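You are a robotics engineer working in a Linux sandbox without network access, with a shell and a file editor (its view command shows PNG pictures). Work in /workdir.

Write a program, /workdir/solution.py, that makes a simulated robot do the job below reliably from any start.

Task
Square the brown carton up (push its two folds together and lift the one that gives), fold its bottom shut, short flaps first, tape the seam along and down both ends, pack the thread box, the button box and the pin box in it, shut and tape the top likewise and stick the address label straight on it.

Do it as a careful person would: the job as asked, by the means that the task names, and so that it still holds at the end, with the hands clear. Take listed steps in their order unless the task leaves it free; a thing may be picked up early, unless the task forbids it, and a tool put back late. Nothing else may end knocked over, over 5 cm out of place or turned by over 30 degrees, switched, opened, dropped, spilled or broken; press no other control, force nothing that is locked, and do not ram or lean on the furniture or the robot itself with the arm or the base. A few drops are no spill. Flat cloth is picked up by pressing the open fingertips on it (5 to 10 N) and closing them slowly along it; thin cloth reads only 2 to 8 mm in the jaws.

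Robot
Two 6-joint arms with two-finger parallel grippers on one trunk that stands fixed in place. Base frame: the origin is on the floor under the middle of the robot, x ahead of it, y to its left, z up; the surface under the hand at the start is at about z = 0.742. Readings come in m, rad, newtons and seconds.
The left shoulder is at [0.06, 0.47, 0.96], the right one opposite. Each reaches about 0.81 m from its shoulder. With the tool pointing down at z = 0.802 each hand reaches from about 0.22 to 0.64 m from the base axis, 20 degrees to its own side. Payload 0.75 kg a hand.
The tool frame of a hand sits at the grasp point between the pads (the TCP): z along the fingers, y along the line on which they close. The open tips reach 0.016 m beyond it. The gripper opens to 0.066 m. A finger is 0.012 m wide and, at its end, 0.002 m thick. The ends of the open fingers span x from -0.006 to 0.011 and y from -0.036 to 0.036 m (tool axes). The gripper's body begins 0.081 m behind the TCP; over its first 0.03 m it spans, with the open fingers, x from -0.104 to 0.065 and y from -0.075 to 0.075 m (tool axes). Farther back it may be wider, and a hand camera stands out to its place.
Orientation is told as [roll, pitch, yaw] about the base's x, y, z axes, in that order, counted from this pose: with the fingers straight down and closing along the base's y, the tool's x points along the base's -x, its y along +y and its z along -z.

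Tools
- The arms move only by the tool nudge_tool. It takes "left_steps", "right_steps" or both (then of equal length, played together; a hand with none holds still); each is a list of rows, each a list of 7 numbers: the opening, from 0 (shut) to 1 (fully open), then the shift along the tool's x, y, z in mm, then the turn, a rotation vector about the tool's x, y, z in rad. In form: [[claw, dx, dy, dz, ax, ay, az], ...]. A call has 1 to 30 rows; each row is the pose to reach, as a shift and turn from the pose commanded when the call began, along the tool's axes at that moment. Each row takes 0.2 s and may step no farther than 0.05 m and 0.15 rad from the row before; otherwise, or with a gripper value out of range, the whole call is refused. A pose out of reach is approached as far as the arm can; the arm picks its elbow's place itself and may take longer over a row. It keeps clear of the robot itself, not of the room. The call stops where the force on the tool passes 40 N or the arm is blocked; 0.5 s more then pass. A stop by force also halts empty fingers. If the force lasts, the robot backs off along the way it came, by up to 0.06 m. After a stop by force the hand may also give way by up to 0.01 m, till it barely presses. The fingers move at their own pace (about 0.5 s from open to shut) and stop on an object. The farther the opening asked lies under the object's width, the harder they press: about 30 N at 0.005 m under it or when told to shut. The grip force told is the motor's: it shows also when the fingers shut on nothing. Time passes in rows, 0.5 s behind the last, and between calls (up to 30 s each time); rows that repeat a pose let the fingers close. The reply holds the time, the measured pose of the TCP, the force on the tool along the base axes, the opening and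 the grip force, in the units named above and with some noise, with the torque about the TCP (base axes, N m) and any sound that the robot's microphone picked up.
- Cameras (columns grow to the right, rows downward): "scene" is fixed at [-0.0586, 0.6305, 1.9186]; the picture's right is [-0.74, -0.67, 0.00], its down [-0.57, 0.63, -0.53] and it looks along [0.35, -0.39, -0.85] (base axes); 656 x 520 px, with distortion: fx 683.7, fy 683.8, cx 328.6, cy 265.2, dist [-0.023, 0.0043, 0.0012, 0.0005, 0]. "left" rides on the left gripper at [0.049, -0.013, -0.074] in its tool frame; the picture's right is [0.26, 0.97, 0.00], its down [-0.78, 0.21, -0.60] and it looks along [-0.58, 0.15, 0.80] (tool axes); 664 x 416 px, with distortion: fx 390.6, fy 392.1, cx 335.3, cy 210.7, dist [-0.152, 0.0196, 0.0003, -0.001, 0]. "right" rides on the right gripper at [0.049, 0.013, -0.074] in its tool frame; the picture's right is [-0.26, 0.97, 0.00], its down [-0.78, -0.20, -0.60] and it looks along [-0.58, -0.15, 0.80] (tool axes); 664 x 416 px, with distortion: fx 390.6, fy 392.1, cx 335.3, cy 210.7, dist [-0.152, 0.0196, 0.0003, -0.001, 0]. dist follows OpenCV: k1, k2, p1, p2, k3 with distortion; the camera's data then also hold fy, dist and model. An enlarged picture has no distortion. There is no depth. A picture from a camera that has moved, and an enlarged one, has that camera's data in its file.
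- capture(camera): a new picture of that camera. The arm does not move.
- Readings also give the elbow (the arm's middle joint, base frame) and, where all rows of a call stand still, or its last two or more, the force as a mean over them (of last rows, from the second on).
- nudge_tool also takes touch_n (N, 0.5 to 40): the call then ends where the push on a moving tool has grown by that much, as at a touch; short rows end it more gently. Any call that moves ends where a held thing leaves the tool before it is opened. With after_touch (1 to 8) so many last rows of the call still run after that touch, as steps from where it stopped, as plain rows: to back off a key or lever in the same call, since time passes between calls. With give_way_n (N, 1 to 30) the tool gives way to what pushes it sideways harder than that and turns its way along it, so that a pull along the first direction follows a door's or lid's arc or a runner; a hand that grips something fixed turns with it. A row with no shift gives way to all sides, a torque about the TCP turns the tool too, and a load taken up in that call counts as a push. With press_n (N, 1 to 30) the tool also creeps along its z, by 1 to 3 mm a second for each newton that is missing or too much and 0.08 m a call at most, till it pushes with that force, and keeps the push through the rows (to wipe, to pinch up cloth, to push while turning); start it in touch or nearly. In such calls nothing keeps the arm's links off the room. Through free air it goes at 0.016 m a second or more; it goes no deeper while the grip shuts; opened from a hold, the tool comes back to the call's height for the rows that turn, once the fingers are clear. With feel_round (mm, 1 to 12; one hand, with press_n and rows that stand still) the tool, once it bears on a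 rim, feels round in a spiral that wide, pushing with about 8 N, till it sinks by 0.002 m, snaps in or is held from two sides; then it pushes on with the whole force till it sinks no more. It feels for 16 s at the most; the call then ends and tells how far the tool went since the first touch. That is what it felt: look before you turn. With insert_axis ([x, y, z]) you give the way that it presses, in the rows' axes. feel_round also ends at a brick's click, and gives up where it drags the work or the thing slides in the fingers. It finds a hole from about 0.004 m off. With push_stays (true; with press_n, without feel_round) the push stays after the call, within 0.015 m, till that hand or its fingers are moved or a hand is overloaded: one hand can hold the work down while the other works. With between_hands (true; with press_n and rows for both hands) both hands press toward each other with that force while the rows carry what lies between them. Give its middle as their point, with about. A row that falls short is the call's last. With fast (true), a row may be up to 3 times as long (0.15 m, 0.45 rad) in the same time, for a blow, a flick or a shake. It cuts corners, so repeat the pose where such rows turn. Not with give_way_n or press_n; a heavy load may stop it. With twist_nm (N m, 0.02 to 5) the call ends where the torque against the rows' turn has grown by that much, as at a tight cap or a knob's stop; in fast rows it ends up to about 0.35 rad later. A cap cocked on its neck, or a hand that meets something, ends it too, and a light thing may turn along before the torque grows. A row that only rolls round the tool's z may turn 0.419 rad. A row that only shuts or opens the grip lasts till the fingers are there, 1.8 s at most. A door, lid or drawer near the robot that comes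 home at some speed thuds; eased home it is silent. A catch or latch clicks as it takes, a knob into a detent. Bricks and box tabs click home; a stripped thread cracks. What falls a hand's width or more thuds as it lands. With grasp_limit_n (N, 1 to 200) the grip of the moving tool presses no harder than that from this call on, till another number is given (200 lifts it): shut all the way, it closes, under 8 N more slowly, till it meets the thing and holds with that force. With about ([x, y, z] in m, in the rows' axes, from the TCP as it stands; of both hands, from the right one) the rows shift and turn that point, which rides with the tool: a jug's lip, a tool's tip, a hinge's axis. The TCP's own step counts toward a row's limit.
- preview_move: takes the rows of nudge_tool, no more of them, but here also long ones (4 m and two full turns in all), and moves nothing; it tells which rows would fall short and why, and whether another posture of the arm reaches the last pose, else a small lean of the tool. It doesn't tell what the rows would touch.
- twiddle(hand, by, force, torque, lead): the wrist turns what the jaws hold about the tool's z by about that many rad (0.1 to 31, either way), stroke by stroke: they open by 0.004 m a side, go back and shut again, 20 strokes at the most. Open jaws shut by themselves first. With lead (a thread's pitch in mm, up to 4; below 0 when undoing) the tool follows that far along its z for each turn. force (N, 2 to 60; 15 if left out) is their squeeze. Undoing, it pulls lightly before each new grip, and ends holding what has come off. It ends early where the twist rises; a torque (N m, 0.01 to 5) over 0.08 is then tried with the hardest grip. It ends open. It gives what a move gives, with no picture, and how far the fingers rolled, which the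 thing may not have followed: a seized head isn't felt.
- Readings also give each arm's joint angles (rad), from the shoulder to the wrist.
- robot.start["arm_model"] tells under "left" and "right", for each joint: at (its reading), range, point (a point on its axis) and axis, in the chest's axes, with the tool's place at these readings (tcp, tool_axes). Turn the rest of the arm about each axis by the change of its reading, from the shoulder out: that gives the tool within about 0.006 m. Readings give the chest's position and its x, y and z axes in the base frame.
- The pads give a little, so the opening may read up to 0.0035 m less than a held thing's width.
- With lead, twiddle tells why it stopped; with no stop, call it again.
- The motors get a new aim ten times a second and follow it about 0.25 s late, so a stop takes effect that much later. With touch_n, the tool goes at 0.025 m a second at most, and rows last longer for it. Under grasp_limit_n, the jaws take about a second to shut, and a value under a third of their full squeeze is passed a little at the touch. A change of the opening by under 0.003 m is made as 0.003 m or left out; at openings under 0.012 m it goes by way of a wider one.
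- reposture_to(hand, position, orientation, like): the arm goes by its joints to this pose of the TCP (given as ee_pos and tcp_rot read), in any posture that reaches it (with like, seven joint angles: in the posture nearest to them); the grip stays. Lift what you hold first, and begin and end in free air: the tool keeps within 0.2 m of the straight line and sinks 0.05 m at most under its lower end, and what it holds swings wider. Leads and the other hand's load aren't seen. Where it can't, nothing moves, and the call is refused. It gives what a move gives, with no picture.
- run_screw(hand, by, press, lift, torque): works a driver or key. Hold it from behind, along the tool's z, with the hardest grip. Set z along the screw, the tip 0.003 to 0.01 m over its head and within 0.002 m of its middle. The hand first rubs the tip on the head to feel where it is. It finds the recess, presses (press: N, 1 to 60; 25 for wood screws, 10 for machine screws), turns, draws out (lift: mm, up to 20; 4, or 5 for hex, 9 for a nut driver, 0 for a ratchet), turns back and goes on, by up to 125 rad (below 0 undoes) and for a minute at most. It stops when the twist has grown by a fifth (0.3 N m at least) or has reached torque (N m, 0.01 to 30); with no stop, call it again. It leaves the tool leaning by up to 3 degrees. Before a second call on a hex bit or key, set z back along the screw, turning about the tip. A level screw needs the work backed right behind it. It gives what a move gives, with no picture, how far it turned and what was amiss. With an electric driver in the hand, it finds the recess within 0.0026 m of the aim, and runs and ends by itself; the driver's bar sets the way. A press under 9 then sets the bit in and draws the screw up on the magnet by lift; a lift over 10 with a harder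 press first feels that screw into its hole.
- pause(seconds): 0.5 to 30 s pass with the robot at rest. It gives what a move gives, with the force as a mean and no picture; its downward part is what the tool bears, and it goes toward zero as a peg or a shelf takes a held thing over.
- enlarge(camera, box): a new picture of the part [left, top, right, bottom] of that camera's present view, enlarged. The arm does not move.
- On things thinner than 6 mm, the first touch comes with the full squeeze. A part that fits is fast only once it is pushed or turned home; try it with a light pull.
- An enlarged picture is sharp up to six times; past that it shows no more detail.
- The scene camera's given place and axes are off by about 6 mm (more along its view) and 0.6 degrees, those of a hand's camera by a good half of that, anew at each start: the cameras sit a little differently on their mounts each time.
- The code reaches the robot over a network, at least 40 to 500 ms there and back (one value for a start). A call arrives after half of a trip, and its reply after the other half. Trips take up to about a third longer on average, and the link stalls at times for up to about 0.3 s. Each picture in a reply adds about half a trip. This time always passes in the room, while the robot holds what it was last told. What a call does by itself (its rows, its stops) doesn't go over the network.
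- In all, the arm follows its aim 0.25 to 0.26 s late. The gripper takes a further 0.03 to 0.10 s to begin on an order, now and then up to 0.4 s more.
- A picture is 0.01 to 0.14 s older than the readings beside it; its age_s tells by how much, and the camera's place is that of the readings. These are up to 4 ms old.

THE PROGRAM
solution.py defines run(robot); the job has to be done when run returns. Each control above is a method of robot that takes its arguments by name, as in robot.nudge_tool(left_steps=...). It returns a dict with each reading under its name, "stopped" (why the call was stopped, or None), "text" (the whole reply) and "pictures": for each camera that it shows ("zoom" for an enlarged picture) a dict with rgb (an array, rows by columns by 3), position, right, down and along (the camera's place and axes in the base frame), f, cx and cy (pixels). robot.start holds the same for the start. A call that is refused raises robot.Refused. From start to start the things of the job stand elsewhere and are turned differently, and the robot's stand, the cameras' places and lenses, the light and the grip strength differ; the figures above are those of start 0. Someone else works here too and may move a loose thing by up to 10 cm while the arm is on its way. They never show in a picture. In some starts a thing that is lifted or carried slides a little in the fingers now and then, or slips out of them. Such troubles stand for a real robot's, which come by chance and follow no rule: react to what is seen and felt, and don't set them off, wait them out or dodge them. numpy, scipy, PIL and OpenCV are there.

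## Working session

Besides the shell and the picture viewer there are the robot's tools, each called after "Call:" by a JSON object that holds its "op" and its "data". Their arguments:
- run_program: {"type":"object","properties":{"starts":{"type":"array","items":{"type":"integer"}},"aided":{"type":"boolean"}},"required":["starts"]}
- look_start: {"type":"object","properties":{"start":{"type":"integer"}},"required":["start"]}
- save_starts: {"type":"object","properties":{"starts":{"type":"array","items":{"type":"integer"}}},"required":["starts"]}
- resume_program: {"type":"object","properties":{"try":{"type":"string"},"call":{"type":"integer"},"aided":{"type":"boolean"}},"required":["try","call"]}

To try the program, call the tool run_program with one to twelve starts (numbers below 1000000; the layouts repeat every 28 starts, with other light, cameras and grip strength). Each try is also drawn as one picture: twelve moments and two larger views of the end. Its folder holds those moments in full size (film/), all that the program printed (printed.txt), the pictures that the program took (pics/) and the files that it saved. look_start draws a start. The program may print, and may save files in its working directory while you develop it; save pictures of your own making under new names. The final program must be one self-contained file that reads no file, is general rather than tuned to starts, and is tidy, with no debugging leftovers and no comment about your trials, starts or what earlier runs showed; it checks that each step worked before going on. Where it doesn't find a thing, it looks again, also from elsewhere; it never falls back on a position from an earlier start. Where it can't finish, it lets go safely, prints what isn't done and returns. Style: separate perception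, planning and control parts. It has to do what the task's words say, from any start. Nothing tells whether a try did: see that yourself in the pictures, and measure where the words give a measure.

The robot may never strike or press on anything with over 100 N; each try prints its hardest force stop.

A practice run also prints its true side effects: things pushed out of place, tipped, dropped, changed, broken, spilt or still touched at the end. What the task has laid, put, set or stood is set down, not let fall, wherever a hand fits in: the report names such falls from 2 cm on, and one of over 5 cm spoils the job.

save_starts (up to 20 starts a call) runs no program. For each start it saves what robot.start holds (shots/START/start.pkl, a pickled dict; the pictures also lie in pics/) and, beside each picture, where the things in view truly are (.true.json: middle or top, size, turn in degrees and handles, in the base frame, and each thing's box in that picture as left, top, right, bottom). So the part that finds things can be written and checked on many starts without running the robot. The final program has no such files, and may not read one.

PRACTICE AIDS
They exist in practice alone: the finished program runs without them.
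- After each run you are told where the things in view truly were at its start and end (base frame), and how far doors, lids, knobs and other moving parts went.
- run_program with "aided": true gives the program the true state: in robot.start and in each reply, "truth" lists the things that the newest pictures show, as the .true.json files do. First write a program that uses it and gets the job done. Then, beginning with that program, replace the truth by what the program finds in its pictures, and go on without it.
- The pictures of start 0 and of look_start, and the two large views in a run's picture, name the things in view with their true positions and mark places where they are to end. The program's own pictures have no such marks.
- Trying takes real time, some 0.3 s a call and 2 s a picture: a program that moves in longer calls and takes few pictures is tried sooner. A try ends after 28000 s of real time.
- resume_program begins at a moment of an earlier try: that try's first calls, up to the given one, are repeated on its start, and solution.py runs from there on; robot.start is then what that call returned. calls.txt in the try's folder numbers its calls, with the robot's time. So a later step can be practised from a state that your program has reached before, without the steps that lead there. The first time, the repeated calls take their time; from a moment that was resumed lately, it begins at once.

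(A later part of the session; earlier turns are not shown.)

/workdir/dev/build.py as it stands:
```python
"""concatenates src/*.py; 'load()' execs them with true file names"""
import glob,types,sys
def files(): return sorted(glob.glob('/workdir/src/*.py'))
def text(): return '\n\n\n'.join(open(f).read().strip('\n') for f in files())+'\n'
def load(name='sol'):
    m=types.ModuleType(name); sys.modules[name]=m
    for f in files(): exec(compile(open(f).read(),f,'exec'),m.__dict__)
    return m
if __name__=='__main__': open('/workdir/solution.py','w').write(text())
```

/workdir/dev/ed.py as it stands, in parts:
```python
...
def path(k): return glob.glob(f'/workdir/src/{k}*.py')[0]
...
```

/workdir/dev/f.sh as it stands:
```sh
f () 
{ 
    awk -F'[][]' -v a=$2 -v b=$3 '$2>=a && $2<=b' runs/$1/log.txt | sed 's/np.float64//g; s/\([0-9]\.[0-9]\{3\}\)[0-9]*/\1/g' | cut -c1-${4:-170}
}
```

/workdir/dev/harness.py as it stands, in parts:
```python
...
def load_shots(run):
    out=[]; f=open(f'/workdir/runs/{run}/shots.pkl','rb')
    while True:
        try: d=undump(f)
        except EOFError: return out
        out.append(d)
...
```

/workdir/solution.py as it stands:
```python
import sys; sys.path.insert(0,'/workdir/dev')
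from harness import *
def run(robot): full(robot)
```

Call:
{"op": "run_program", "data": {"starts": [7,18,25,10,12,0,1,13,15,16,21,24], "aided": true}}

```text
start 7: the program ran to its end; ended at 1418 s after 693 calls; force stops 7, the hardest at 40 N; side effects: none; picture: runs/097_start7/film.png
truly, at the start (base frame, m): brown carton middle [0.465, 0.108, 0.744], turned -94.0 degrees; thread box middle [0.414, 0.337, 0.757], turned 65.0 degrees; brown carton inside top [0.423, 0.111, 0.815], turned -94.0 degrees; button box middle [0.624, 0.407, 0.756], turned 104.0 degrees; pin box middle [0.518, 0.317, 0.753], turned -51.0 degrees; address label middle [0.455, -0.252, 0.815], turned -69.0 degrees; brown carton back bottom flap middle [0.372, -0.026, 0.753], turned to 0.0 degrees (shut 90.0, open 0.0); brown carton back wall middle [0.456, -0.031, 0.753], turned to 178.0 degrees (shut 90.0, open 0.0); brown carton front bottom flap middle [0.381, 0.114, 0.744], turned to 0.0 degrees (shut 90.0, open 0.0); brown carton left bottom flap middle [0.387, 0.144, 0.75], turned to 0.0 degrees (shut 90.0, open 0.0); brown carton back top flap middle [0.54, -0.037, 0.753], turned to 0.0 degrees (shut 90.0, open 0.0); brown carton left wall middle [0.467, 0.138, 0.75], turned to 2.0 degrees (shut 90.0, open 0.0); brown carton front top flap middle [0.549, 0.103, 0.744], turned to 0.0 degrees (shut 90.0, open 0.0); brown carton left top flap middle [0.547, 0.133, 0.75], turned to 0.0 degrees (shut 90.0, open 0.0); label feeder middle [0.486, -0.24, 0.777], turned -69.0 degrees
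truly, at the end (base frame, m): brown carton middle [0.5, 0.026, 0.792], turned -21.0 degrees; address label middle [0.49, -0.01, 0.842], turned -111.0 degrees; label feeder middle [0.486, -0.24, 0.777], turned -69.0 degrees; brown carton back wall middle [0.45, -0.108, 0.792], turned to 90.6 degrees (shut 90.0, open 0.0)
truly, parts that move: brown carton back bottom flap turns from 90 (shut) to 0 (open) degrees: 0 at the start, 0 to 90.3 on the way, 90 at the end; brown carton back wall turns from 90 (shut) to 0 (open) degrees: 178 at the start, 45 to 178 on the way, 90.6 at the end; brown carton front bottom flap turns from 90 (shut) to 0 (open) degrees: 0 at the start, 0 to 90.3 on the way, 90 at the end; brown carton left bottom flap turns from 90 (shut) to 0 (open) degrees: 0 at the start, 0 to 144.1 on the way, 89.8 at the end; brown carton back top flap turns from 90 (shut) to 0 (open) degrees: 0 at the start, -0.8 to 90.3 on the way, 90.2 at the end; brown carton left wall turns from 90 (shut) to 0 (open) degrees: 2 at the start, 2 to 135 on the way, 89.4 at the end; brown carton front top flap turns from 90 (shut) to 0 (open) degrees: 0 at the start, -0.8 to 90.3 on the way, 90.3 at the end; brown carton left top flap turns from 90 (shut) to 0 (open) degrees: 0 at the start, -1.6 to 139.7 on the way, 90 at the end

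start 18: the program ran to its end; ended at 1448 s after 895 calls; force stops 0; side effects: none; picture: runs/097_start18/film.png
truly, at the start (base frame, m): brown carton middle [0.424, 0.084, 0.744], turned -54.0 degrees; thread box middle [0.512, 0.437, 0.757], turned 28.0 degrees; brown carton inside top [0.39, 0.059, 0.815], turned -54.0 degrees; button box middle [0.375, 0.289, 0.756], turned -117.0 degrees; pin box middle [0.375, 0.43, 0.753], turned 41.0 degrees; address label middle [0.31, -0.282, 0.815], turned -78.0 degrees; brown carton left top flap middle [0.471, 0.155, 0.75], turned to 0.0 degrees (shut 90.0, open 0.0); brown carton front top flap middle [0.492, 0.133, 0.744], turned to 0.0 degrees (shut 90.0, open 0.0); brown carton left bottom flap middle [0.342, 0.061, 0.75], turned to 0.0 degrees (shut 90.0, open 0.0); brown carton left wall middle [0.407, 0.108, 0.75], turned to 2.0 degrees (shut 90.0, open 0.0); brown carton front bottom flap middle [0.356, 0.034, 0.744], turned to 0.0 degrees (shut 90.0, open 0.0); brown carton back bottom flap middle [0.438, -0.079, 0.753], turned to 0.0 degrees (shut 90.0, open 0.0); brown carton back wall middle [0.506, -0.03, 0.753], turned to 178.0 degrees (shut 90.0, open 0.0); label feeder middle [0.343, -0.275, 0.777], turned -78.0 degrees; brown carton back top flap middle [0.574, 0.019, 0.753], turned to 0.0 degrees (shut 90.0, open 0.0)
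truly, at the end (base frame, m): brown carton middle [0.36, -0.083, 0.861], turned -26.0 degrees; thread box middle [0.545, 0.46, 0.757], turned -1.0 degrees; brown carton inside top [0.391, -0.018, 0.903], turned -26.0 degrees; button box middle [0.346, 0.307, 0.756], turned -176.0 degrees; pin box middle [0.375, 0.43, 0.753], turned 41.0 degrees; address label middle [0.31, -0.282, 0.815], turned -78.0 degrees; brown carton right bottom flap middle [0.449, -0.047, 0.905], turned to 90.0 degrees (shut 90.0, open 0.0); brown carton right wall middle [0.482, -0.062, 0.861], turned to 91.0 degrees (shut 90.0, open 0.0); brown carton back bottom flap middle [0.405, 0.015, 0.909], turned to 90.3 degrees (shut 90.0, open 0.0); brown carton front bottom flap middle [0.376, -0.051, 0.909], turned to 90.2 degrees (shut 90.0, open 0.0); brown carton back wall middle [0.421, 0.048, 0.861], turned to 89.0 degrees (shut 90.0, open 0.0); brown carton right top flap middle [0.482, -0.062, 0.781], turned to -0.0 degrees (shut 90.0, open 0.0); brown carton left bottom flap middle [0.331, 0.012, 0.905], turned to 90.0 degrees (shut 90.0, open 0.0); brown carton back top flap middle [0.42, 0.047, 0.777], turned to 1.5 degrees (shut 90.0, open 0.0); brown carton left wall middle [0.299, 0.027, 0.861], turned to 91.0 degrees (shut 90.0, open 0.0); blue tape gun middle [0.541, -0.362, 0.789], turned 103.0 degrees
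truly, parts that move: brown carton left top flap turns from 90 (shut) to 0 (open) degrees: 0 at the start, 0 to 0 on the way, 0 at the end; brown carton front top flap turns from 90 (shut) to 0 (open) degrees: 0 at the start, -0.4 to 7.5 on the way, 0.5 at the end; brown carton left bottom flap turns from 90 (shut) to 0 (open) degrees: 0 at the start, 0 to 144.6 on the way, 90 at the end; brown carton left wall turns from 90 (shut) to 0 (open) degrees: 2 at the start, 2 to 135 on the way, 91 at the end; brown carton front bottom flap turns from 90 (shut) to 0 (open) degrees: 0 at the start, 0 to 90.3 on the way, 90.2 at the end; brown carton back bottom flap turns from 90 (shut) to 0 (open) degrees: 0 at the start, 0 to 90.4 on the way, 90.3 at the end; brown carton back wall turns from 90 (shut) to 0 (open) degrees: 178 at the start, 45 to 178 on the way, 89 at the end; brown carton back top flap turns from 90 (shut) to 0 (open) degrees: 0 at the start, -1 to 1.9 on the way, 1.5 at the end

start 25: the program ran to its end; ended at 1246 s after 645 calls; force stops 0; side effects: none; picture: runs/097_start25/film.png
truly, at the start (base frame, m): brown carton middle [0.46, 0.026, 0.744], turned -95.0 degrees; thread box middle [0.394, 0.351, 0.757], turned -7.0 degrees; brown carton inside top [0.418, 0.03, 0.815], turned -95.0 degrees; button box middle [0.602, 0.255, 0.756], turned -153.0 degrees; pin box middle [0.465, 0.248, 0.753], turned -164.0 degrees; address label middle [0.366, -0.318, 0.815], turned -74.0 degrees; brown carton back bottom flap middle [0.365, -0.106, 0.753], turned to 0.0 degrees (shut 90.0, open 0.0); brown carton back wall middle [0.448, -0.113, 0.753], turned to 178.0 degrees (shut 90.0, open 0.0); brown carton front bottom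 flap middle [0.376, 0.033, 0.744], turned to 0.0 degrees (shut 90.0, open 0.0); brown carton left bottom flap middle [0.383, 0.063, 0.75], turned to 0.0 degrees (shut 90.0, open 0.0); brown carton left wall middle [0.462, 0.056, 0.75], turned to 2.0 degrees (shut 90.0, open 0.0); brown carton back top flap middle [0.532, -0.12, 0.753], turned to 0.0 degrees (shut 90.0, open 0.0); label feeder middle [0.398, -0.308, 0.777], turned -74.0 degrees; brown carton front top flap middle [0.543, 0.019, 0.744], turned to 0.0 degrees (shut 90.0, open 0.0); brown carton left top flap middle [0.542, 0.05, 0.75], turned to 0.0 degrees (shut 90.0, open 0.0)
truly, at the end (base frame, m): brown carton middle [0.492, -0.02, 0.792], turned -25.0 degrees; button box middle [0.41, -0.034, 0.765], turned 68.0 degrees; address label middle [0.478, -0.06, 0.842], turned -116.0 degrees; label feeder middle [0.398, -0.308, 0.777], turned -74.0 degrees; brown carton back wall middle [0.429, -0.15, 0.792], turned to 89.3 degrees (shut 90.0, open 0.0); blue tape gun middle [0.61, -0.392, 0.769], turned 72.0 degrees; brown carton back top flap middle [0.444, -0.118, 0.84], turned to 90.2 degrees (shut 90.0, open 0.0); brown carton right top flap middle [0.521, -0.113, 0.836], turned to 90.0 degrees (shut 90.0, open 0.0); brown carton left top flap middle [0.4, -0.058, 0.836], turned to 90.0 degrees (shut 90.0, open 0.0)
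truly, parts that move: brown carton back bottom flap turns from 90 (shut) to 0 (open) degrees: 0 at the start, -1.7 to 90.4 on the way, 90 at the end; brown carton back wall turns from 90 (shut) to 0 (open) degrees: 178 at the start, 45 to 178 on the way, 89.3 at the end; brown carton front bottom flap turns from 90 (shut) to 0 (open) degrees: 0 at the start, -1.3 to 90.3 on the way, 90 at the end; brown carton left bottom flap turns from 90 (shut) to 0 (open) degrees: 0 at the start, 0 to 144.4 on the way, 89.7 at the end; brown carton left wall turns from 90 (shut) to 0 (open) degrees: 2 at the start, 2 to 135 on the way, 90.7 at the end; brown carton back top flap turns from 90 (shut) to 0 (open) degrees: 0 at the start, -0.6 to 90.3 on the way, 90.2 at the end; brown carton front top flap turns from 90 (shut) to 0 (open) degrees: 0 at the start, 0 to 90.3 on the way, 90.3 at the end; brown carton left top flap turns from 90 (shut) to 0 (open) degrees: 0 at the start, -4.6 to 139.7 on the way, 90 at the end

start 10: the program ran to its end; ended at 1219 s after 634 calls; force stops 0; side effects: none; picture: runs/097_start10/film.png
truly, at the start (base frame, m): brown carton middle [0.368, 0.141, 0.744], turned -18.0 degrees; thread box middle [0.389, 0.375, 0.757], turned 1.0 degrees; brown carton inside top [0.355, 0.101, 0.815], turned -18.0 degrees; button box middle [0.543, 0.376, 0.756], turned -103.0 degrees; pin box middle [0.304, 0.492, 0.753], turned -93.0 degrees; address label middle [0.306, -0.234, 0.815], turned -88.0 degrees; brown carton left top flap middle [0.363, 0.227, 0.75], turned to 0.0 degrees (shut 90.0, open 0.0); brown carton left bottom flap middle [0.315, 0.074, 0.75], turned to 0.0 degrees (shut 90.0, open 0.0); brown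 carton front bottom flap middle [0.343, 0.062, 0.744], turned to 0.0 degrees (shut 90.0, open 0.0); brown carton front top flap middle [0.393, 0.221, 0.744], turned to 0.0 degrees (shut 90.0, open 0.0); brown carton left wall middle [0.339, 0.151, 0.75], turned to 2.0 degrees (shut 90.0, open 0.0); label feeder middle [0.339, -0.233, 0.777], turned -88.0 degrees; brown carton back bottom flap middle [0.476, 0.019, 0.753], turned to 0.0 degrees (shut 90.0, open 0.0); brown carton back wall middle [0.501, 0.099, 0.753], turned to 178.0 degrees (shut 90.0, open 0.0); brown carton back top flap middle [0.527, 0.179, 0.753], turned to 0.0 degrees (shut 90.0, open 0.0); brown carton right top flap middle [0.554, 0.166, 0.746], turned to -0.0 degrees (shut 90.0, open 0.0)
truly, at the end (base frame, m): brown carton middle [0.428, 0.005, 0.792], turned -26.0 degrees; address label middle [0.417, -0.028, 0.842], turned -115.0 degrees; label feeder middle [0.339, -0.233, 0.777], turned -88.0 degrees; brown carton back wall middle [0.365, -0.124, 0.792], turned to 90.1 degrees (shut 90.0, open 0.0); brown carton back top flap middle [0.381, -0.092, 0.84], turned to 90.2 degrees (shut 90.0, open 0.0); cuff block middle [0.585, -0.67, 0.753], turned -8.0 degrees; blue tape gun middle [0.582, -0.262, 0.769], turned 94.0 degrees; brown carton right top flap middle [0.456, -0.088, 0.836], turned to 90.0 degrees (shut 90.0, open 0.0)
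truly, parts that move: brown carton left top flap turns from 90 (shut) to 0 (open) degrees: 0 at the start, -1.6 to 139.7 on the way, 90 at the end; brown carton left bottom flap turns from 90 (shut) to 0 (open) degrees: 0 at the start, 0 to 144.5 on the way, 89.8 at the end; brown carton front bottom flap turns from 90 (shut) to 0 (open) degrees: 0 at the start, -1.9 to 90.3 on the way, 90 at the end; brown carton front top flap turns from 90 (shut) to 0 (open) degrees: 0 at the start, -1 to 90.4 on the way, 90.3 at the end; brown carton left wall turns from 90 (shut) to 0 (open) degrees: 2 at the start, 2 to 135 on the way, 89.9 at the end; brown carton back bottom flap turns from 90 (shut) to 0 (open) degrees: 0 at the start, -1.3 to 90.4 on the way, 90 at the end; brown carton back wall turns from 90 (shut) to 0 (open) degrees: 178 at the start, 45 to 178 on the way, 90.1 at the end; brown carton back top flap turns from 90 (shut) to 0 (open) degrees: 0 at the start, -1.2 to 90.3 on the way, 90.2 at the end

start 12: the program ran to its end; ended at 1341 s after 639 calls; force stops 0; side effects: none; picture: runs/097_start12/film.png
truly, at the start (base frame, m): brown carton middle [0.302, 0.057, 0.744], turned -84.0 degrees; thread box middle [0.392, 0.268, 0.757], turned -172.0 degrees; brown carton inside top [0.26, 0.053, 0.815], turned -84.0 degrees; button box middle [0.34, 0.375, 0.756], turned 145.0 degrees; pin box middle [0.509, 0.275, 0.753], turned 97.0 degrees; address label middle [0.311, -0.326, 0.815], turned -87.0 degrees; brown carton back wall middle [0.315, -0.082, 0.753], turned to 178.0 degrees (shut 90.0, open 0.0); brown carton back top flap middle [0.398, -0.074, 0.753], turned to 0.0 degrees (shut 90.0, open 0.0); brown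 carton back bottom flap middle [0.232, -0.09, 0.753], turned to 0.0 degrees (shut 90.0, open 0.0); brown carton front top flap middle [0.385, 0.065, 0.744], turned to 0.0 degrees (shut 90.0, open 0.0); brown carton left top flap middle [0.378, 0.095, 0.75], turned to 0.0 degrees (shut 90.0, open 0.0); brown carton left wall middle [0.299, 0.087, 0.75], turned to 2.0 degrees (shut 90.0, open 0.0); brown carton front bottom flap middle [0.218, 0.049, 0.744], turned to 0.0 degrees (shut 90.0, open 0.0); brown carton left bottom flap middle [0.219, 0.08, 0.75], turned to 0.0 degrees (shut 90.0, open 0.0); label feeder middle [0.344, -0.325, 0.777], turned -87.0 degrees; carton leaflet middle [0.735, 0.053, 0.873], turned -78.0 degrees
truly, at the end (base frame, m): brown carton middle [0.434, 0.004, 0.792], turned -27.0 degrees; button box middle [0.351, -0.007, 0.765], turned -118.0 degrees; address label middle [0.42, -0.031, 0.842], turned -118.0 degrees; label feeder middle [0.344, -0.325, 0.777], turned -87.0 degrees; blue tape gun middle [0.561, -0.364, 0.769], turned 83.0 degrees; brown carton back wall middle [0.37, -0.125, 0.792], turned to 90.4 degrees (shut 90.0, open 0.0); brown carton back top flap middle [0.386, -0.093, 0.84], turned to 90.2 degrees (shut 90.0, open 0.0); brown carton right top flap middle [0.461, -0.091, 0.836], turned to 90.0 degrees (shut 90.0, open 0.0)
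truly, parts that move: brown carton back wall turns from 90 (shut) to 0 (open) degrees: 178 at the start, 45 to 178 on the way, 90.4 at the end; brown carton back top flap turns from 90 (shut) to 0 (open) degrees: 0 at the start, -1.6 to 90.3 on the way, 90.2 at the end; brown carton back bottom flap turns from 90 (shut) to 0 (open) degrees: 0 at the start, -1.3 to 90.4 on the way, 90 at the end; brown carton front top flap turns from 90 (shut) to 0 (open) degrees: 0 at the start, 0 to 90.4 on the way, 90.3 at the end; brown carton left top flap turns from 90 (shut) to 0 (open) degrees: 0 at the start, -0.5 to 139.9 on the way, 90 at the end; brown carton left wall turns from 90 (shut) to 0 (open) degrees: 2 at the start, 2 to 135 on the way, 89.6 at the end; brown carton front bottom flap turns from 90 (shut) to 0 (open) degrees: 0 at the start, -1.5 to 90.3 on the way, 90 at the end; brown carton left bottom flap turns from 90 (shut) to 0 (open) degrees: 0 at the start, 0 to 144 on the way, 89.7 at the end

start 0: the program ran to its end; ended at 1214 s after 605 calls; force stops 0; side effects: none; picture: runs/097_start0/film.png
truly, at the start (base frame, m): brown carton middle [0.413, 0.12, 0.744], turned -90.0 degrees; thread box middle [0.337, 0.288, 0.758], turned 83.0 degrees; brown carton inside top [0.371, 0.12, 0.815], turned -90.0 degrees; button box middle [0.541, 0.365, 0.756], turned -105.0 degrees; pin box middle [0.332, 0.458, 0.753], turned 19.0 degrees; address label middle [0.343, -0.24, 0.815], turned -90.0 degrees; brown carton back bottom flap middle [0.329, -0.02, 0.753], turned to 0.0 degrees (shut 90.0, open 0.0); brown carton back wall middle [0.413, -0.02, 0.753], turned to 178.0 degrees (shut 90.0, open 0.0); brown carton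 back top flap middle [0.497, -0.02, 0.753], turned to 0.0 degrees (shut 90.0, open 0.0); brown carton front bottom flap middle [0.329, 0.12, 0.744], turned to 0.0 degrees (shut 90.0, open 0.0); brown carton left bottom flap middle [0.333, 0.15, 0.75], turned to 0.0 degrees (shut 90.0, open 0.0); brown carton left wall middle [0.413, 0.15, 0.75], turned to 2.0 degrees (shut 90.0, open 0.0); label feeder middle [0.376, -0.24, 0.777], turned -90.0 degrees; brown carton front top flap middle [0.497, 0.12, 0.744], turned to 0.0 degrees (shut 90.0, open 0.0); brown carton left top flap middle [0.493, 0.15, 0.75], turned to 0.0 degrees (shut 90.0, open 0.0); blue tape gun middle [0.552, -0.306, 0.769], turned 93.0 degrees
truly, at the end (base frame, m): brown carton middle [0.437, 0.031, 0.792], turned -15.0 degrees; address label middle [0.429, -0.004, 0.842], turned -106.0 degrees; label feeder middle [0.376, -0.24, 0.777], turned -90.0 degrees; blue tape gun middle [0.558, -0.301, 0.769], turned 93.0 degrees; brown carton back wall middle [0.399, -0.108, 0.792], turned to 89.9 degrees (shut 90.0, open 0.0); brown carton back top flap middle [0.408, -0.074, 0.84], turned to 90.2 degrees (shut 90.0, open 0.0)
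truly, parts that move: brown carton back bottom flap turns from 90 (shut) to 0 (open) degrees: 0 at the start, -1.6 to 90.3 on the way, 90 at the end; brown carton back wall turns from 90 (shut) to 0 (open) degrees: 178 at the start, 45 to 178 on the way, 89.9 at the end; brown carton back top flap turns from 90 (shut) to 0 (open) degrees: 0 at the start, -3.6 to 90.3 on the way, 90.2 at the end; brown carton front bottom flap turns from 90 (shut) to 0 (open) degrees: 0 at the start, -1.2 to 90.3 on the way, 90 at the end; brown carton left bottom flap turns from 90 (shut) to 0 (open) degrees: 0 at the start, 0 to 144.5 on the way, 89.7 at the end; brown carton left wall turns from 90 (shut) to 0 (open) degrees: 2 at the start, 2 to 135 on the way, 90.1 at the end; brown carton front top flap turns from 90 (shut) to 0 (open) degrees: 0 at the start, 0 to 90.3 on the way, 90.3 at the end; brown carton left top flap turns from 90 (shut) to 0 (open) degrees: 0 at the start, -0.2 to 139.6 on the way, 90 at the end

start 1: the program ran to its end; ended at 1337 s after 578 calls; force stops 0; side effects: none; picture: runs/097_start1/film.png
truly, at the start (base frame, m): brown carton middle [0.384, 0.123, 0.744], turned -104.0 degrees; thread box middle [0.326, 0.539, 0.757], turned 128.0 degrees; brown carton inside top [0.343, 0.133, 0.815], turned -104.0 degrees; button box middle [0.416, 0.38, 0.756], turned -155.0 degrees; pin box middle [0.549, 0.357, 0.753], turned -104.0 degrees; address label middle [0.345, -0.204, 0.815], turned -103.0 degrees; brown carton back bottom flap middle [0.27, 0.007, 0.753], turned to 0.0 degrees (shut 90.0, open 0.0); brown carton back wall middle [0.351, -0.013, 0.753], turned to 178.0 degrees (shut 90.0, open 0.0); brown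 carton front bottom flap middle [0.303, 0.143, 0.744], turned to 0.0 degrees (shut 90.0, open 0.0); brown carton left bottom flap middle [0.314, 0.171, 0.75], turned to 0.0 degrees (shut 90.0, open 0.0); brown carton left wall middle [0.391, 0.152, 0.75], turned to 2.0 degrees (shut 90.0, open 0.0); brown carton back top flap middle [0.433, -0.033, 0.753], turned to 0.0 degrees (shut 90.0, open 0.0); brown carton front top flap middle [0.466, 0.103, 0.744], turned to 0.0 degrees (shut 90.0, open 0.0); brown carton left top flap middle [0.469, 0.133, 0.75], turned to 0.0 degrees (shut 90.0, open 0.0); label feeder middle [0.377, -0.211, 0.777], turned -103.0 degrees; blue tape gun middle [0.557, -0.272, 0.769], turned 83.0 degrees
truly, at the end (base frame, m): brown carton middle [0.432, 0.043, 0.792], turned -18.0 degrees; address label middle [0.423, 0.007, 0.842], turned -109.0 degrees; label feeder middle [0.377, -0.211, 0.777], turned -103.0 degrees; blue tape gun middle [0.561, -0.267, 0.769], turned 83.0 degrees; brown carton back wall middle [0.387, -0.093, 0.792], turned to 89.7 degrees (shut 90.0, open 0.0)
truly, parts that move: brown carton back bottom flap turns from 90 (shut) to 0 (open) degrees: 0 at the start, 0 to 90.3 on the way, 90 at the end; brown carton back wall turns from 90 (shut) to 0 (open) degrees: 178 at the start, 45 to 178 on the way, 89.7 at the end; brown carton front bottom flap turns from 90 (shut) to 0 (open) degrees: 0 at the start, 0 to 90.3 on the way, 90 at the end; brown carton left bottom flap turns from 90 (shut) to 0 (open) degrees: 0 at the start, 0 to 143.9 on the way, 89.7 at the end; brown carton left wall turns from 90 (shut) to 0 (open) degrees: 2 at the start, 2 to 135 on the way, 90.3 at the end; brown carton back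 top flap turns from 90 (shut) to 0 (open) degrees: 0 at the start, -1.7 to 90.3 on the way, 90.2 at the end; brown carton front top flap turns from 90 (shut) to 0 (open) degrees: 0 at the start, 0 to 90.3 on the way, 90.3 at the end; brown carton left top flap turns from 90 (shut) to 0 (open) degrees: 0 at the start, 0 to 139.8 on the way, 90 at the end

start 13: the program ran to its end; ended at 1879 s after 799 calls; force stops 0; side effects: none; picture: runs/097_start13/film.png
truly, at the start (base frame, m): brown carton middle [0.397, 0.148, 0.744], turned 2.0 degrees; thread box middle [0.38, 0.367, 0.757], turned -45.0 degrees; brown carton inside top [0.398, 0.106, 0.815], turned 2.0 degrees; button box middle [0.61, 0.355, 0.756], turned -111.0 degrees; pin box middle [0.405, 0.516, 0.753], turned 100.0 degrees; address label middle [0.338, -0.191, 0.815], turned -117.0 degrees; brown carton left bottom flap middle [0.369, 0.067, 0.75], turned to 0.0 degrees (shut 90.0, open 0.0); brown carton front bottom flap middle [0.399, 0.064, 0.744], turned to 0.0 degrees (shut 90.0, open 0.0); brown carton left wall middle [0.367, 0.147, 0.75], turned to 2.0 degrees (shut 90.0, open 0.0); label feeder middle [0.368, -0.206, 0.777], turned -117.0 degrees; brown carton left top flap middle [0.364, 0.227, 0.75], turned to 0.0 degrees (shut 90.0, open 0.0); brown carton front top flap middle [0.394, 0.232, 0.744], turned to 0.0 degrees (shut 90.0, open 0.0); brown carton back top flap middle [0.534, 0.236, 0.753], turned to 0.0 degrees (shut 90.0, open 0.0); brown carton back bottom flap middle [0.539, 0.068, 0.753], turned to 0.0 degrees (shut 90.0, open 0.0); brown carton back wall middle [0.536, 0.152, 0.753], turned to 178.0 degrees (shut 90.0, open 0.0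); brown carton right bottom flap middle [0.569, 0.073, 0.746], turned to -0.0 degrees (shut 90.0, open 0.0)
truly, at the end (base frame, m): brown carton middle [0.437, 0.051, 0.792], turned -16.0 degrees; address label middle [0.43, 0.01, 0.842], turned -106.0 degrees; label feeder middle [0.367, -0.206, 0.777], turned -117.0 degrees; blue tape gun middle [0.563, -0.278, 0.769], turned 83.0 degrees; brown carton back wall middle [0.399, -0.087, 0.792], turned to 90.4 degrees (shut 90.0, open 0.0)
truly, parts that move: brown carton left bottom flap turns from 90 (shut) to 0 (open) degrees: 0 at the start, 0 to 144.3 on the way, 89.7 at the end; brown carton front bottom flap turns from 90 (shut) to 0 (open) degrees: 0 at the start, 0 to 90.3 on the way, 90 at the end; brown carton left wall turns from 90 (shut) to 0 (open) degrees: 2 at the start, 2 to 135 on the way, 89.6 at the end; brown carton left top flap turns from 90 (shut) to 0 (open) degrees: 0 at the start, -1.4 to 139.8 on the way, 90 at the end; brown carton front top flap turns from 90 (shut) to 0 (open) degrees: 0 at the start, -1.1 to 90.4 on the way, 90.3 at the end; brown carton back top flap turns from 90 (shut) to 0 (open) degrees: 0 at the start, -6.1 to 90.3 on the way, 90.2 at the end; brown carton back bottom flap turns from 90 (shut) to 0 (open) degrees: 0 at the start, 0 to 90.4 on the way, 90 at the end; brown carton back wall turns from 90 (shut) to 0 (open) degrees: 178 at the start, 45 to 178 on the way, 90.4 at the end

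start 15: the program ran to its end; ended at 1286 s after 679 calls; force stops 0; side effects: none; picture: runs/097_start15/film.png
truly, at the start (base frame, m): brown carton middle [0.463, 0.07, 0.744], turned -90.0 degrees; thread box middle [0.415, 0.301, 0.757], turned -29.0 degrees; brown carton inside top [0.421, 0.07, 0.815], turned -90.0 degrees; button box middle [0.637, 0.262, 0.756], turned -46.0 degrees; pin box middle [0.379, 0.451, 0.753], turned -121.0 degrees; address label middle [0.354, -0.325, 0.815], turned -98.0 degrees; brown carton back bottom flap middle [0.378, -0.07, 0.753], turned to 0.0 degrees (shut 90.0, open 0.0); brown carton left bottom flap middle [0.383, 0.1, 0.75], turned to 0.0 degrees (shut 90.0, open 0.0); brown carton front bottom flap middle [0.379, 0.07, 0.744], turned to 0.0 degrees (shut 90.0, open 0.0); brown carton back wall middle [0.462, -0.07, 0.753], turned to 178.0 degrees (shut 90.0, open 0.0); brown carton left wall middle [0.463, 0.1, 0.75], turned to 2.0 degrees (shut 90.0, open 0.0); brown carton left top flap middle [0.543, 0.099, 0.75], turned to 0.0 degrees (shut 90.0, open 0.0); brown carton back top flap middle [0.546, -0.071, 0.753], turned to 0.0 degrees (shut 90.0, open 0.0); brown carton front top flap middle [0.547, 0.069, 0.744], turned to 0.0 degrees (shut 90.0, open 0.0); label feeder middle [0.386, -0.329, 0.777], turned -98.0 degrees
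truly, at the end (base frame, m): brown carton middle [0.493, -0.023, 0.792], turned -28.0 degrees; address label middle [0.48, -0.063, 0.842], turned -118.0 degrees; label feeder middle [0.387, -0.329, 0.777], turned -98.0 degrees; blue tape gun middle [0.578, -0.39, 0.769], turned 104.0 degrees; brown carton back wall middle [0.428, -0.151, 0.792], turned to 90.7 degrees (shut 90.0, open 0.0); brown carton back top flap middle [0.445, -0.12, 0.84], turned to 90.2 degrees (shut 90.0, open 0.0)
truly, parts that move: brown carton back bottom flap turns from 90 (shut) to 0 (open) degrees: 0 at the start, -1.4 to 90.3 on the way, 90 at the end; brown carton left bottom flap turns from 90 (shut) to 0 (open) degrees: 0 at the start, 0 to 144.2 on the way, 89.8 at the end; brown carton front bottom flap turns from 90 (shut) to 0 (open) degrees: 0 at the start, -0.6 to 90.3 on the way, 90 at the end; brown carton back wall turns from 90 (shut) to 0 (open) degrees: 178 at the start, 45 to 178 on the way, 90.7 at the end; brown carton left wall turns from 90 (shut) to 0 (open) degrees: 2 at the start, 2 to 135 on the way, 89.3 at the end; brown carton left top flap turns from 90 (shut) to 0 (open) degrees: 0 at the start, -4.7 to 139.3 on the way, 90 at the end; brown carton back top flap turns from 90 (shut) to 0 (open) degrees: 0 at the start, -6.2 to 90.3 on the way, 90.2 at the end; brown carton front top flap turns from 90 (shut) to 0 (open) degrees: 0 at the start, -1 to 90.3 on the way, 90.3 at the end

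start 16: the program ran to its end; ended at 1239 s after 592 calls; force stops 0; side effects: none; picture: runs/097_start16/film.png
truly, at the start (base frame, m): brown carton middle [0.432, 0.172, 0.744], turned -93.0 degrees; thread box middle [0.305, 0.376, 0.757], turned 69.0 degrees; brown carton inside top [0.39, 0.174, 0.815], turned -93.0 degrees; button box middle [0.297, 0.492, 0.756], turned -89.0 degrees; pin box middle [0.434, 0.391, 0.753], turned -114.0 degrees; address label middle [0.347, -0.192, 0.815], turned -96.0 degrees; brown carton back bottom flap middle [0.342, 0.036, 0.753], turned to 0.0 degrees (shut 90.0, open 0.0); brown carton back wall middle [0.425, 0.033, 0.753], turned to 178.0 degrees (shut 90.0, open 0.0); brown carton front bottom flap middle [0.348, 0.176, 0.744], turned to 0.0 degrees (shut 90.0, open 0.0); brown carton left bottom flap middle [0.353, 0.206, 0.75], turned to 0.0 degrees (shut 90.0, open 0.0); brown carton left wall middle [0.433, 0.202, 0.75], turned to 2.0 degrees (shut 90.0, open 0.0); brown carton back top flap middle [0.509, 0.029, 0.753], turned to 0.0 degrees (shut 90.0, open 0.0); label feeder middle [0.379, -0.195, 0.777], turned -96.0 degrees; brown carton front top flap middle [0.515, 0.168, 0.744], turned to 0.0 degrees (shut 90.0, open 0.0); brown carton left top flap middle [0.513, 0.199, 0.75], turned to 0.0 degrees (shut 90.0, open 0.0)
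truly, at the end (base frame, m): brown carton middle [0.43, 0.043, 0.792], turned -18.0 degrees; button box middle [0.349, 0.02, 0.765], turned -106.0 degrees; address label middle [0.423, 0.004, 0.842], turned -108.0 degrees; label feeder middle [0.379, -0.195, 0.777], turned -96.0 degrees; blue tape gun middle [0.586, -0.29, 0.769], turned 95.0 degrees; brown carton back wall middle [0.388, -0.095, 0.792], turned to 90.6 degrees (shut 90.0, open 0.0)
truly, parts that move: brown carton back bottom flap turns from 90 (shut) to 0 (open) degrees: 0 at the start, 0 to 90.3 on the way, 90 at the end; brown carton back wall turns from 90 (shut) to 0 (open) degrees: 178 at the start, 45 to 178 on the way, 90.6 at the end; brown carton front bottom flap turns from 90 (shut) to 0 (open) degrees: 0 at the start, 0 to 90.3 on the way, 90 at the end; brown carton left bottom flap turns from 90 (shut) to 0 (open) degrees: 0 at the start, 0 to 143.8 on the way, 89.7 at the end; brown carton left wall turns from 90 (shut) to 0 (open) degrees: 2 at the start, 2 to 135 on the way, 89.4 at the end; brown carton back top flap turns from 90 (shut) to 0 (open) degrees: 0 at the start, -2.6 to 90.3 on the way, 90.2 at the end; brown carton front top flap turns from 90 (shut) to 0 (open) degrees: 0 at the start, 0 to 90.3 on the way, 90.3 at the end; brown carton left top flap turns from 90 (shut) to 0 (open) degrees: 0 at the start, -0.6 to 139.9 on the way, 90 at the end

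start 21: the program ran to its end; ended at 1537 s after 695 calls; force stops 0; side effects: none; picture: runs/097_start21/film.png
truly, at the start (base frame, m): brown carton middle [0.461, 0.106, 0.744], turned -89.0 degrees; thread box middle [0.598, 0.343, 0.757], turned 9.0 degrees; brown carton inside top [0.419, 0.105, 0.815], turned -89.0 degrees; button box middle [0.494, 0.413, 0.756], turned -100.0 degrees; pin box middle [0.425, 0.315, 0.753], turned -156.0 degrees; address label middle [0.408, -0.269, 0.815], turned -75.0 degrees; brown carton back bottom flap middle [0.38, -0.036, 0.753], turned to 0.0 degrees (shut 90.0, open 0.0); brown carton right bottom flap middle [0.385, -0.066, 0.746], turned to -0.0 degrees (shut 90.0, open 0.0); brown carton left bottom flap middle [0.381, 0.134, 0.75], turned to 0.0 degrees (shut 90.0, open 0.0); brown carton front bottom flap middle [0.377, 0.104, 0.744], turned to 0.0 degrees (shut 90.0, open 0.0); brown carton left wall middle [0.46, 0.136, 0.75], turned to 2.0 degrees (shut 90.0, open 0.0); brown carton back wall middle [0.464, -0.034, 0.753], turned to 178.0 degrees (shut 90.0, open 0.0); brown carton right wall middle [0.465, -0.065, 0.746], turned to 2.0 degrees (shut 90.0, open 0.0); brown carton left top flap middle [0.54, 0.137, 0.75], turned to 0.0 degrees (shut 90.0, open 0.0); brown carton front top flap middle [0.545, 0.107, 0.744], turned to 0.0 degrees (shut 90.0, open 0.0); brown carton back top flap middle [0.548, -0.032, 0.753], turned to 0.0 degrees (shut 90.0, open 0.0)
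truly, at the end (base frame, m): brown carton middle [0.53, -0.03, 0.792], turned -32.0 degrees; address label middle [0.517, -0.068, 0.842], turned -122.0 degrees; label feeder middle [0.44, -0.261, 0.777], turned -75.0 degrees; brown carton back wall middle [0.455, -0.153, 0.792], turned to 90.7 degrees (shut 90.0, open 0.0); brown carton back top flap middle [0.474, -0.123, 0.84], turned to 90.2 degrees (shut 90.0, open 0.0); blue tape gun middle [0.63, -0.333, 0.769], turned 99.0 degrees
truly, parts that move: brown carton back bottom flap turns from 90 (shut) to 0 (open) degrees: 0 at the start, 0 to 90.3 on the way, 90 at the end; brown carton right bottom flap turns from 90 (shut) to 0 (open) degrees: -0 at the start, -0 to 145.7 on the way, 89.7 at the end; brown carton left bottom flap turns from 90 (shut) to 0 (open) degrees: 0 at the start, -5.2 to 142.6 on the way, 89.7 at the end; brown carton front bottom flap turns from 90 (shut) to 0 (open) degrees: 0 at the start, 0 to 90.3 on the way, 90 at the end; brown carton left wall turns from 90 (shut) to 0 (open) degrees: 2 at the start, 2 to 135 on the way, 89.3 at the end; brown carton back wall turns from 90 (shut) to 0 (open) degrees: 178 at the start, 45 to 178 on the way, 90.7 at the end; brown carton right wall turns from 90 (shut) to 0 (open) degrees: 2 at the start, 2 to 135 on the way, 89.3 at the end; brown carton left top flap turns from 90 (shut) to 0 (open) degrees: 0 at the start, -7.9 to 138.7 on the way, 90 at the end

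start 24: the program ran to its end; ended at 1349 s after 587 calls; force stops 0; side effects: none; picture: runs/097_start24/film.png
truly, at the start (base frame, m): brown carton middle [0.467, 0.08, 0.744], turned -95.0 degrees; thread box middle [0.459, 0.338, 0.757], turned -37.0 degrees; brown carton inside top [0.425, 0.083, 0.815], turned -95.0 degrees; button box middle [0.512, 0.441, 0.756], turned -15.0 degrees; pin box middle [0.678, 0.293, 0.753], turned 172.0 degrees; address label middle [0.414, -0.248, 0.815], turned -86.0 degrees; brown carton back bottom flap middle [0.372, -0.053, 0.753], turned to 0.0 degrees (shut 90.0, open 0.0); brown carton right bottom flap middle [0.374, -0.083, 0.746], turned to -0.0 degrees (shut 90.0, open 0.0); brown carton front bottom flap middle [0.383, 0.086, 0.744], turned to 0.0 degrees (shut 90.0, open 0.0); brown carton left bottom flap middle [0.39, 0.116, 0.75], turned to 0.0 degrees (shut 90.0, open 0.0); brown carton back wall middle [0.456, -0.06, 0.753], turned to 178.0 degrees (shut 90.0, open 0.0); brown carton right wall middle [0.453, -0.09, 0.746], turned to 2.0 degrees (shut 90.0, open 0.0); brown carton left wall middle [0.469, 0.11, 0.75], turned to 2.0 degrees (shut 90.0, open 0.0); brown carton back top flap middle [0.539, -0.067, 0.753], turned to 0.0 degrees (shut 90.0, open 0.0); label feeder middle [0.447, -0.245, 0.777], turned -86.0 degrees; brown carton right top flap middle [0.533, -0.096, 0.746], turned to -0.0 degrees (shut 90.0, open 0.0)
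truly, at the end (base frame, m): brown carton middle [0.509, 0.003, 0.792], turned -26.0 degrees; address label middle [0.496, -0.038, 0.842], turned -116.0 degrees; label feeder middle [0.447, -0.245, 0.777], turned -86.0 degrees; brown carton back wall middle [0.448, -0.127, 0.792], turned to 90.4 degrees (shut 90.0, open 0.0); brown carton back top flap middle [0.464, -0.095, 0.84], turned to 90.2 degrees (shut 90.0, open 0.0); blue tape gun middle [0.634, -0.338, 0.769], turned 71.0 degrees
truly, parts that move: brown carton back bottom flap turns from 90 (shut) to 0 (open) degrees: 0 at the start, 0 to 90.3 on the way, 90 at the end; brown carton right bottom flap turns from 90 (shut) to 0 (open) degrees: -0 at the start, -0 to 144.9 on the way, 89.7 at the end; brown carton front bottom flap turns from 90 (shut) to 0 (open) degrees: 0 at the start, 0 to 90.3 on the way, 90 at the end; brown carton left bottom flap turns from 90 (shut) to 0 (open) degrees: 0 at the start, 0 to 144.1 on the way, 89.7 at the end; brown carton back wall turns from 90 (shut) to 0 (open) degrees: 178 at the start, 45 to 178 on the way, 90.4 at the end; brown carton right wall turns from 90 (shut) to 0 (open) degrees: 2 at the start, 2 to 135 on the way, 89.6 at the end; brown carton left wall turns from 90 (shut) to 0 (open) degrees: 2 at the start, 2 to 135 on the way, 89.6 at the end; brown carton back top flap turns from 90 (shut) to 0 (open) degrees: 0 at the start, -3.9 to 90.3 on the way, 90.2 at the end
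```

```bash
cd /workdir; dev/S 097 12
```

```text
== 097_start0 [605] CKPT 12 t=1214 real=1086 cpu=39
[603] label on 0.999186 [0.0022 0.0361 0.0025] -0.7622315164285514
== 097_start1 [578] CKPT 12 t=1336 real=1232 cpu=52
[576] label on 0.96768177 [0.0031 0.0346 0.0025] -1.1388331153184446
== 097_start10 [634] CKPT trouble t=1219 real=1123 cpu=38
[158] !! stopped in row 3 (right hand): the arm was blocked
[158] Trying again, as stopped in row 3 (right hand): the arm was blocked.
[634] label on 0.0 [0.     0.032  0.0025] 0.0
[634] TROUBLE 11 the label does not lie straight on the carton ['<lambda>:87', 'stick_label:144']
== 097_start12 [639] CKPT 12 t=1341 real=1271 cpu=33
[637] label on 1.0 [0.002  0.035  0.0025] -1.5654150403253801
== 097_start13 [799] CKPT 12 t=1879 real=1708 cpu=61
[258] Trying again, as a hand was held up.
[797] label on 0.9960097 [0.0043 0.03   0.0025] -0.9156559178287456
== 097_start15 [679] CKPT 12 t=1286 real=1187 cpu=38
[410] !! stopped in row 7 (left hand): the held thing left the tool
[410] Trying again, as stopped in row 7 (left hand): the held thing left the tool.
[665] label on 0.98546165 [0.0067 0.0309 0.0025] -0.9511061703038024
== 097_start16 [592] CKPT 12 t=1239 real=1140 cpu=50
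[590] label on 1.0 [0.0046 0.033  0.0025] -0.7416882066224595
== 097_start18 [895] CKPT trouble t=1448 real=1240 cpu=89
[282] Trying again, as the tape gun has slipped out of the fingers.
[351] Trying again, as the tape gun is not to be found.
[419] Trying again, as the tape gun is not to be found.
[487] Trying again, as the tape gun is not to be found.
[555] Trying again, as the tape gun is not to be found.
[623] Trying again, as the tape gun is not to be found.
[623] Trying again, as the tape gun is not to be found.
[691] Trying again, as the tape gun is not to be found.
[759] Trying again, as the tape gun is not to be found.
[827] Trying again, as the tape gun is not to be found.
[895] Trying again, as the tape gun is not to be found.
[895] TROUBLE 5 the tape gun is not to be found ['<lambda>:87', 'tape_up:121', 'persist:23']
== 097_start21 [695] CKPT 12 t=1536 real=1385 cpu=66
[664] !! right hand out of reach, approached as far as the arm can: row 23 (row 23: the arm would meet the other arm; short by 0.006 m and 0.017 rad)
[664] Trying again, as a hand could not follow its path.
[682] label on 0.9725281 [0.0084 0.0316 0.0025] -0.6363257651469212
== 097_start24 [587] CKPT trouble t=1348 real=1217 cpu=49
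[587] label on 0.0 [0.     0.032  0.0025] 0.0
[587] TROUBLE 11 the label does not lie straight on the carton ['<lambda>:87', 'stick_label:144']
== 097_start25 [645] CKPT 12 t=1246 real=1164 cpu=47
[98] !! stopped in row 6 (left hand): the held thing left the tool
[98] Trying again, as stopped in row 6 (left hand): the held thing left the tool.
[643] label on 0.9892805 [0.0048 0.0303 0.0025] -1.2296946115967522
== 097_start7 [693] CKPT 12 t=1418 real=1296 cpu=52
[504] !! stopped in row 13 (right hand): the force on the tool passed its limit at 40 N (the readings are from after the stop)
[505] !! stopped in row 3 (right hand): the force on the tool passed its limit at 40 N (the readings are from after the stop)
[505] Trying again, as stopped in row 3 (right hand): the force on the tool passed its limit at 40 N (the readings are from after the stop).
[510] !! stopped in row 3 (right hand): the force on the tool passed its limit at 40 N (the readings are from after the stop)
[511] !! stopped in row 3 (right hand): the force on the tool passed its limit at 40 N (the readings are from after the stop)
[513] !! stopped in row 8 (right hand): the force on the tool passed its limit at 40 N (the readings are from after the stop)
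[513] Trying again, as stopped in row 8 (right hand): the force on the tool passed its limit at 40 N (the readings are from after the stop).
[518] !! stopped in row 2 (right hand): the force on the tool passed its limit at 40 N (the readings are from after the stop)
[519] !! stopped in row 3 (right hand): the force on the tool passed its limit at 40 N (the readings are from after the stop)
[678] label on 0.99956787 [0.0021 0.0344 0.0025] -0.07855043084902746
```

```bash
cd /workdir && . dev/f.sh; f 097_start18 255 300; cat dev/shots.py; python3 - <<'EOF'
import sys; sys.path.insert(0,'/workdir/dev')
from harness import *
S=load_shots('097_start18')
for d in S:
    if 262<=d['n']<=310: 
        t=d['truth'].get('blue tape gun')
        print(d['n'],d['shot'].camera,{k:t[k] for k in ('centre','yaw','tilt','handles')} if t else None)
EOF
```

```text
[255]   roll (0.111, 0.028, 77, -1, 0) at [100.   3.  27.]  F [ -7. -15. -12.] g 21.8 q2 1.02
[257]   roll (0.088, 0.026, 77, -1, 0) at [86.  1. 24.]  F [ 7. 21.  3.] g 21.8 q2 1.1
[258] heard rip, rip
[258]   roll (0.035, 0.014, 77, -1, -12) at [45. -1. 15.]  F [ 5. 11.  9.] g 21.8 q2 1.22
[265] bear [ 0.000  0.001 -0.002]
[266] heard rip, rip
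[267] heard rip, rip, rip
[267]   roll (-0.104, 0.014, 45, -1, -10) at [-109.   -1.   10.]  F [  6. -11.  -5.] g 21.8 q2 1.22
[268]   roll (-0.119, -0.005, 28, 0, 0) at [-116.    1.   -4.]  F [  9. -11.  -5.] g 21.5 q2 1.15
[269]   roll (-0.114, -0.008, 26, 2, -1) at [-114.   -0.  -11.]  F [ 1. -2.  0.] g 21.5 q2 1.17
[270]   roll (-0.114, (-0.006), 26, 3.5, -1) at [-114.   -0.  -12.]  F [-2. -2. -7.] g 21.5 q2 1.17
[271]   roll (-0.114, (-0.006), 26, 5, -1) at [-113.   -0.  -10.]  F [-7.  5. -6.] g 21.5 q2 1.16
[272] heard rip
[272]   roll (-0.114, (-0.005), 26, 6.5, -1) at [-111.    1.   -8.]  F [-5.  0. -7.] g 21.8 q2 1.16
[273]   roll (-0.114, (-0.003), 26, 8, -1) at [-108.    0.   -7.]  F [ -8.   4. -11.] g 21.8 q2 1.16
[274] heard rip
[274]   roll (-0.114, (-0.027), 26, 8, -1) at [-107.    2.  -26.]  F [-6.  0.  0.] g 21.8 q2 1.19
[275] heard snap
[275]   roll (-0.114, (-0.027), 44, 7, 0) at [-99.   1. -30.]  F [-15.  17.  -7.] g 22.9 q2 1.29
[276]   roll (-0.13, 0.04, 58, 0, 0) at [-125.    1.   42.]  F [ -2.   4. -10.] g 22.6 q2 1.08
[280]   roll (-0.1, 0.065, 62, 0, 0) at [-94.   2.  67.]  F [ -1.   5. -10.] g 22.2 q2 1.04
[282] !! stopped in row 10 (right hand): the held thing left the tool; the commanded pose is now the measured one
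[282] STOP the tape gun has slipped out of the fing |r [ 574 -302 1002] e[0 0 0] r[0 0 0] F[9 3 3] g0
[282] Trying again, as the tape gun has slipped out of the fingers.
import sys; sys.path.insert(0,'/workdir/dev')
from harness import *
from vis import sheet
run=sys.argv[1]; ns=[int(a) for a in sys.argv[3:]]
S=[d for d in load_shots(run) if d['n'] in ns]
sheet([decoded(d).picture['rgb'] for d in S],int(sys.argv[2]),w=500)
print([(d['n'],d['shot'].camera) for d in S])
292 scene {'centre': [0.541, -0.362, 0.789], 'yaw': 103.0, 'tilt': 90, 'handles': [[0.562, -0.453, 0.772]]}
293 scene {'centre': [0.541, -0.362, 0.789], 'yaw': 103.0, 'tilt': 90, 'handles': [[0.562, -0.453, 0.772]]}
294 scene {'centre': [0.541, -0.362, 0.789], 'yaw': 103.0, 'tilt': 90, 'handles': [[0.562, -0.453, 0.772]]}
295 scene {'centre': [0.541, -0.362, 0.789], 'yaw': 103.0, 'tilt': 90, 'handles': [[0.562, -0.453, 0.772]]}
297 left {'centre': [0.541, -0.362, 0.789], 'yaw': 103.0, 'tilt': 90, 'handles': [[0.562, -0.453, 0.772]]}
299 left {'centre': [0.541, -0.362, 0.789], 'yaw': 103.0, 'tilt': 90, 'handles': [[0.562, -0.453, 0.772]]}
301 right {'centre': [0.541, -0.362, 0.789], 'yaw': 103.0, 'tilt': 90, 'handles': [[0.562, -0.453, 0.772]]}
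303 right {'centre': [0.541, -0.362, 0.789], 'yaw': 103.0, 'tilt': 90, 'handles': [[0.562, -0.453, 0.772]]}
305 right {'centre': [0.541, -0.362, 0.789], 'yaw': 103.0, 'tilt': 90, 'handles': [[0.562, -0.453, 0.772]]}
306 scene {'centre': [0.541, -0.362, 0.789], 'yaw': 103.0, 'tilt': 90, 'handles': [[0.562, -0.453, 0.772]]}
308 right {'centre': [0.541, -0.362, 0.789], 'yaw': 103.0, 'tilt': 90, 'handles': [[0.562, -0.453, 0.772]]}
309 scene {'centre': [0.541, -0.362, 0.789], 'yaw': 103.0, 'tilt': 90, 'handles': [[0.562, -0.453, 0.772]]}
```

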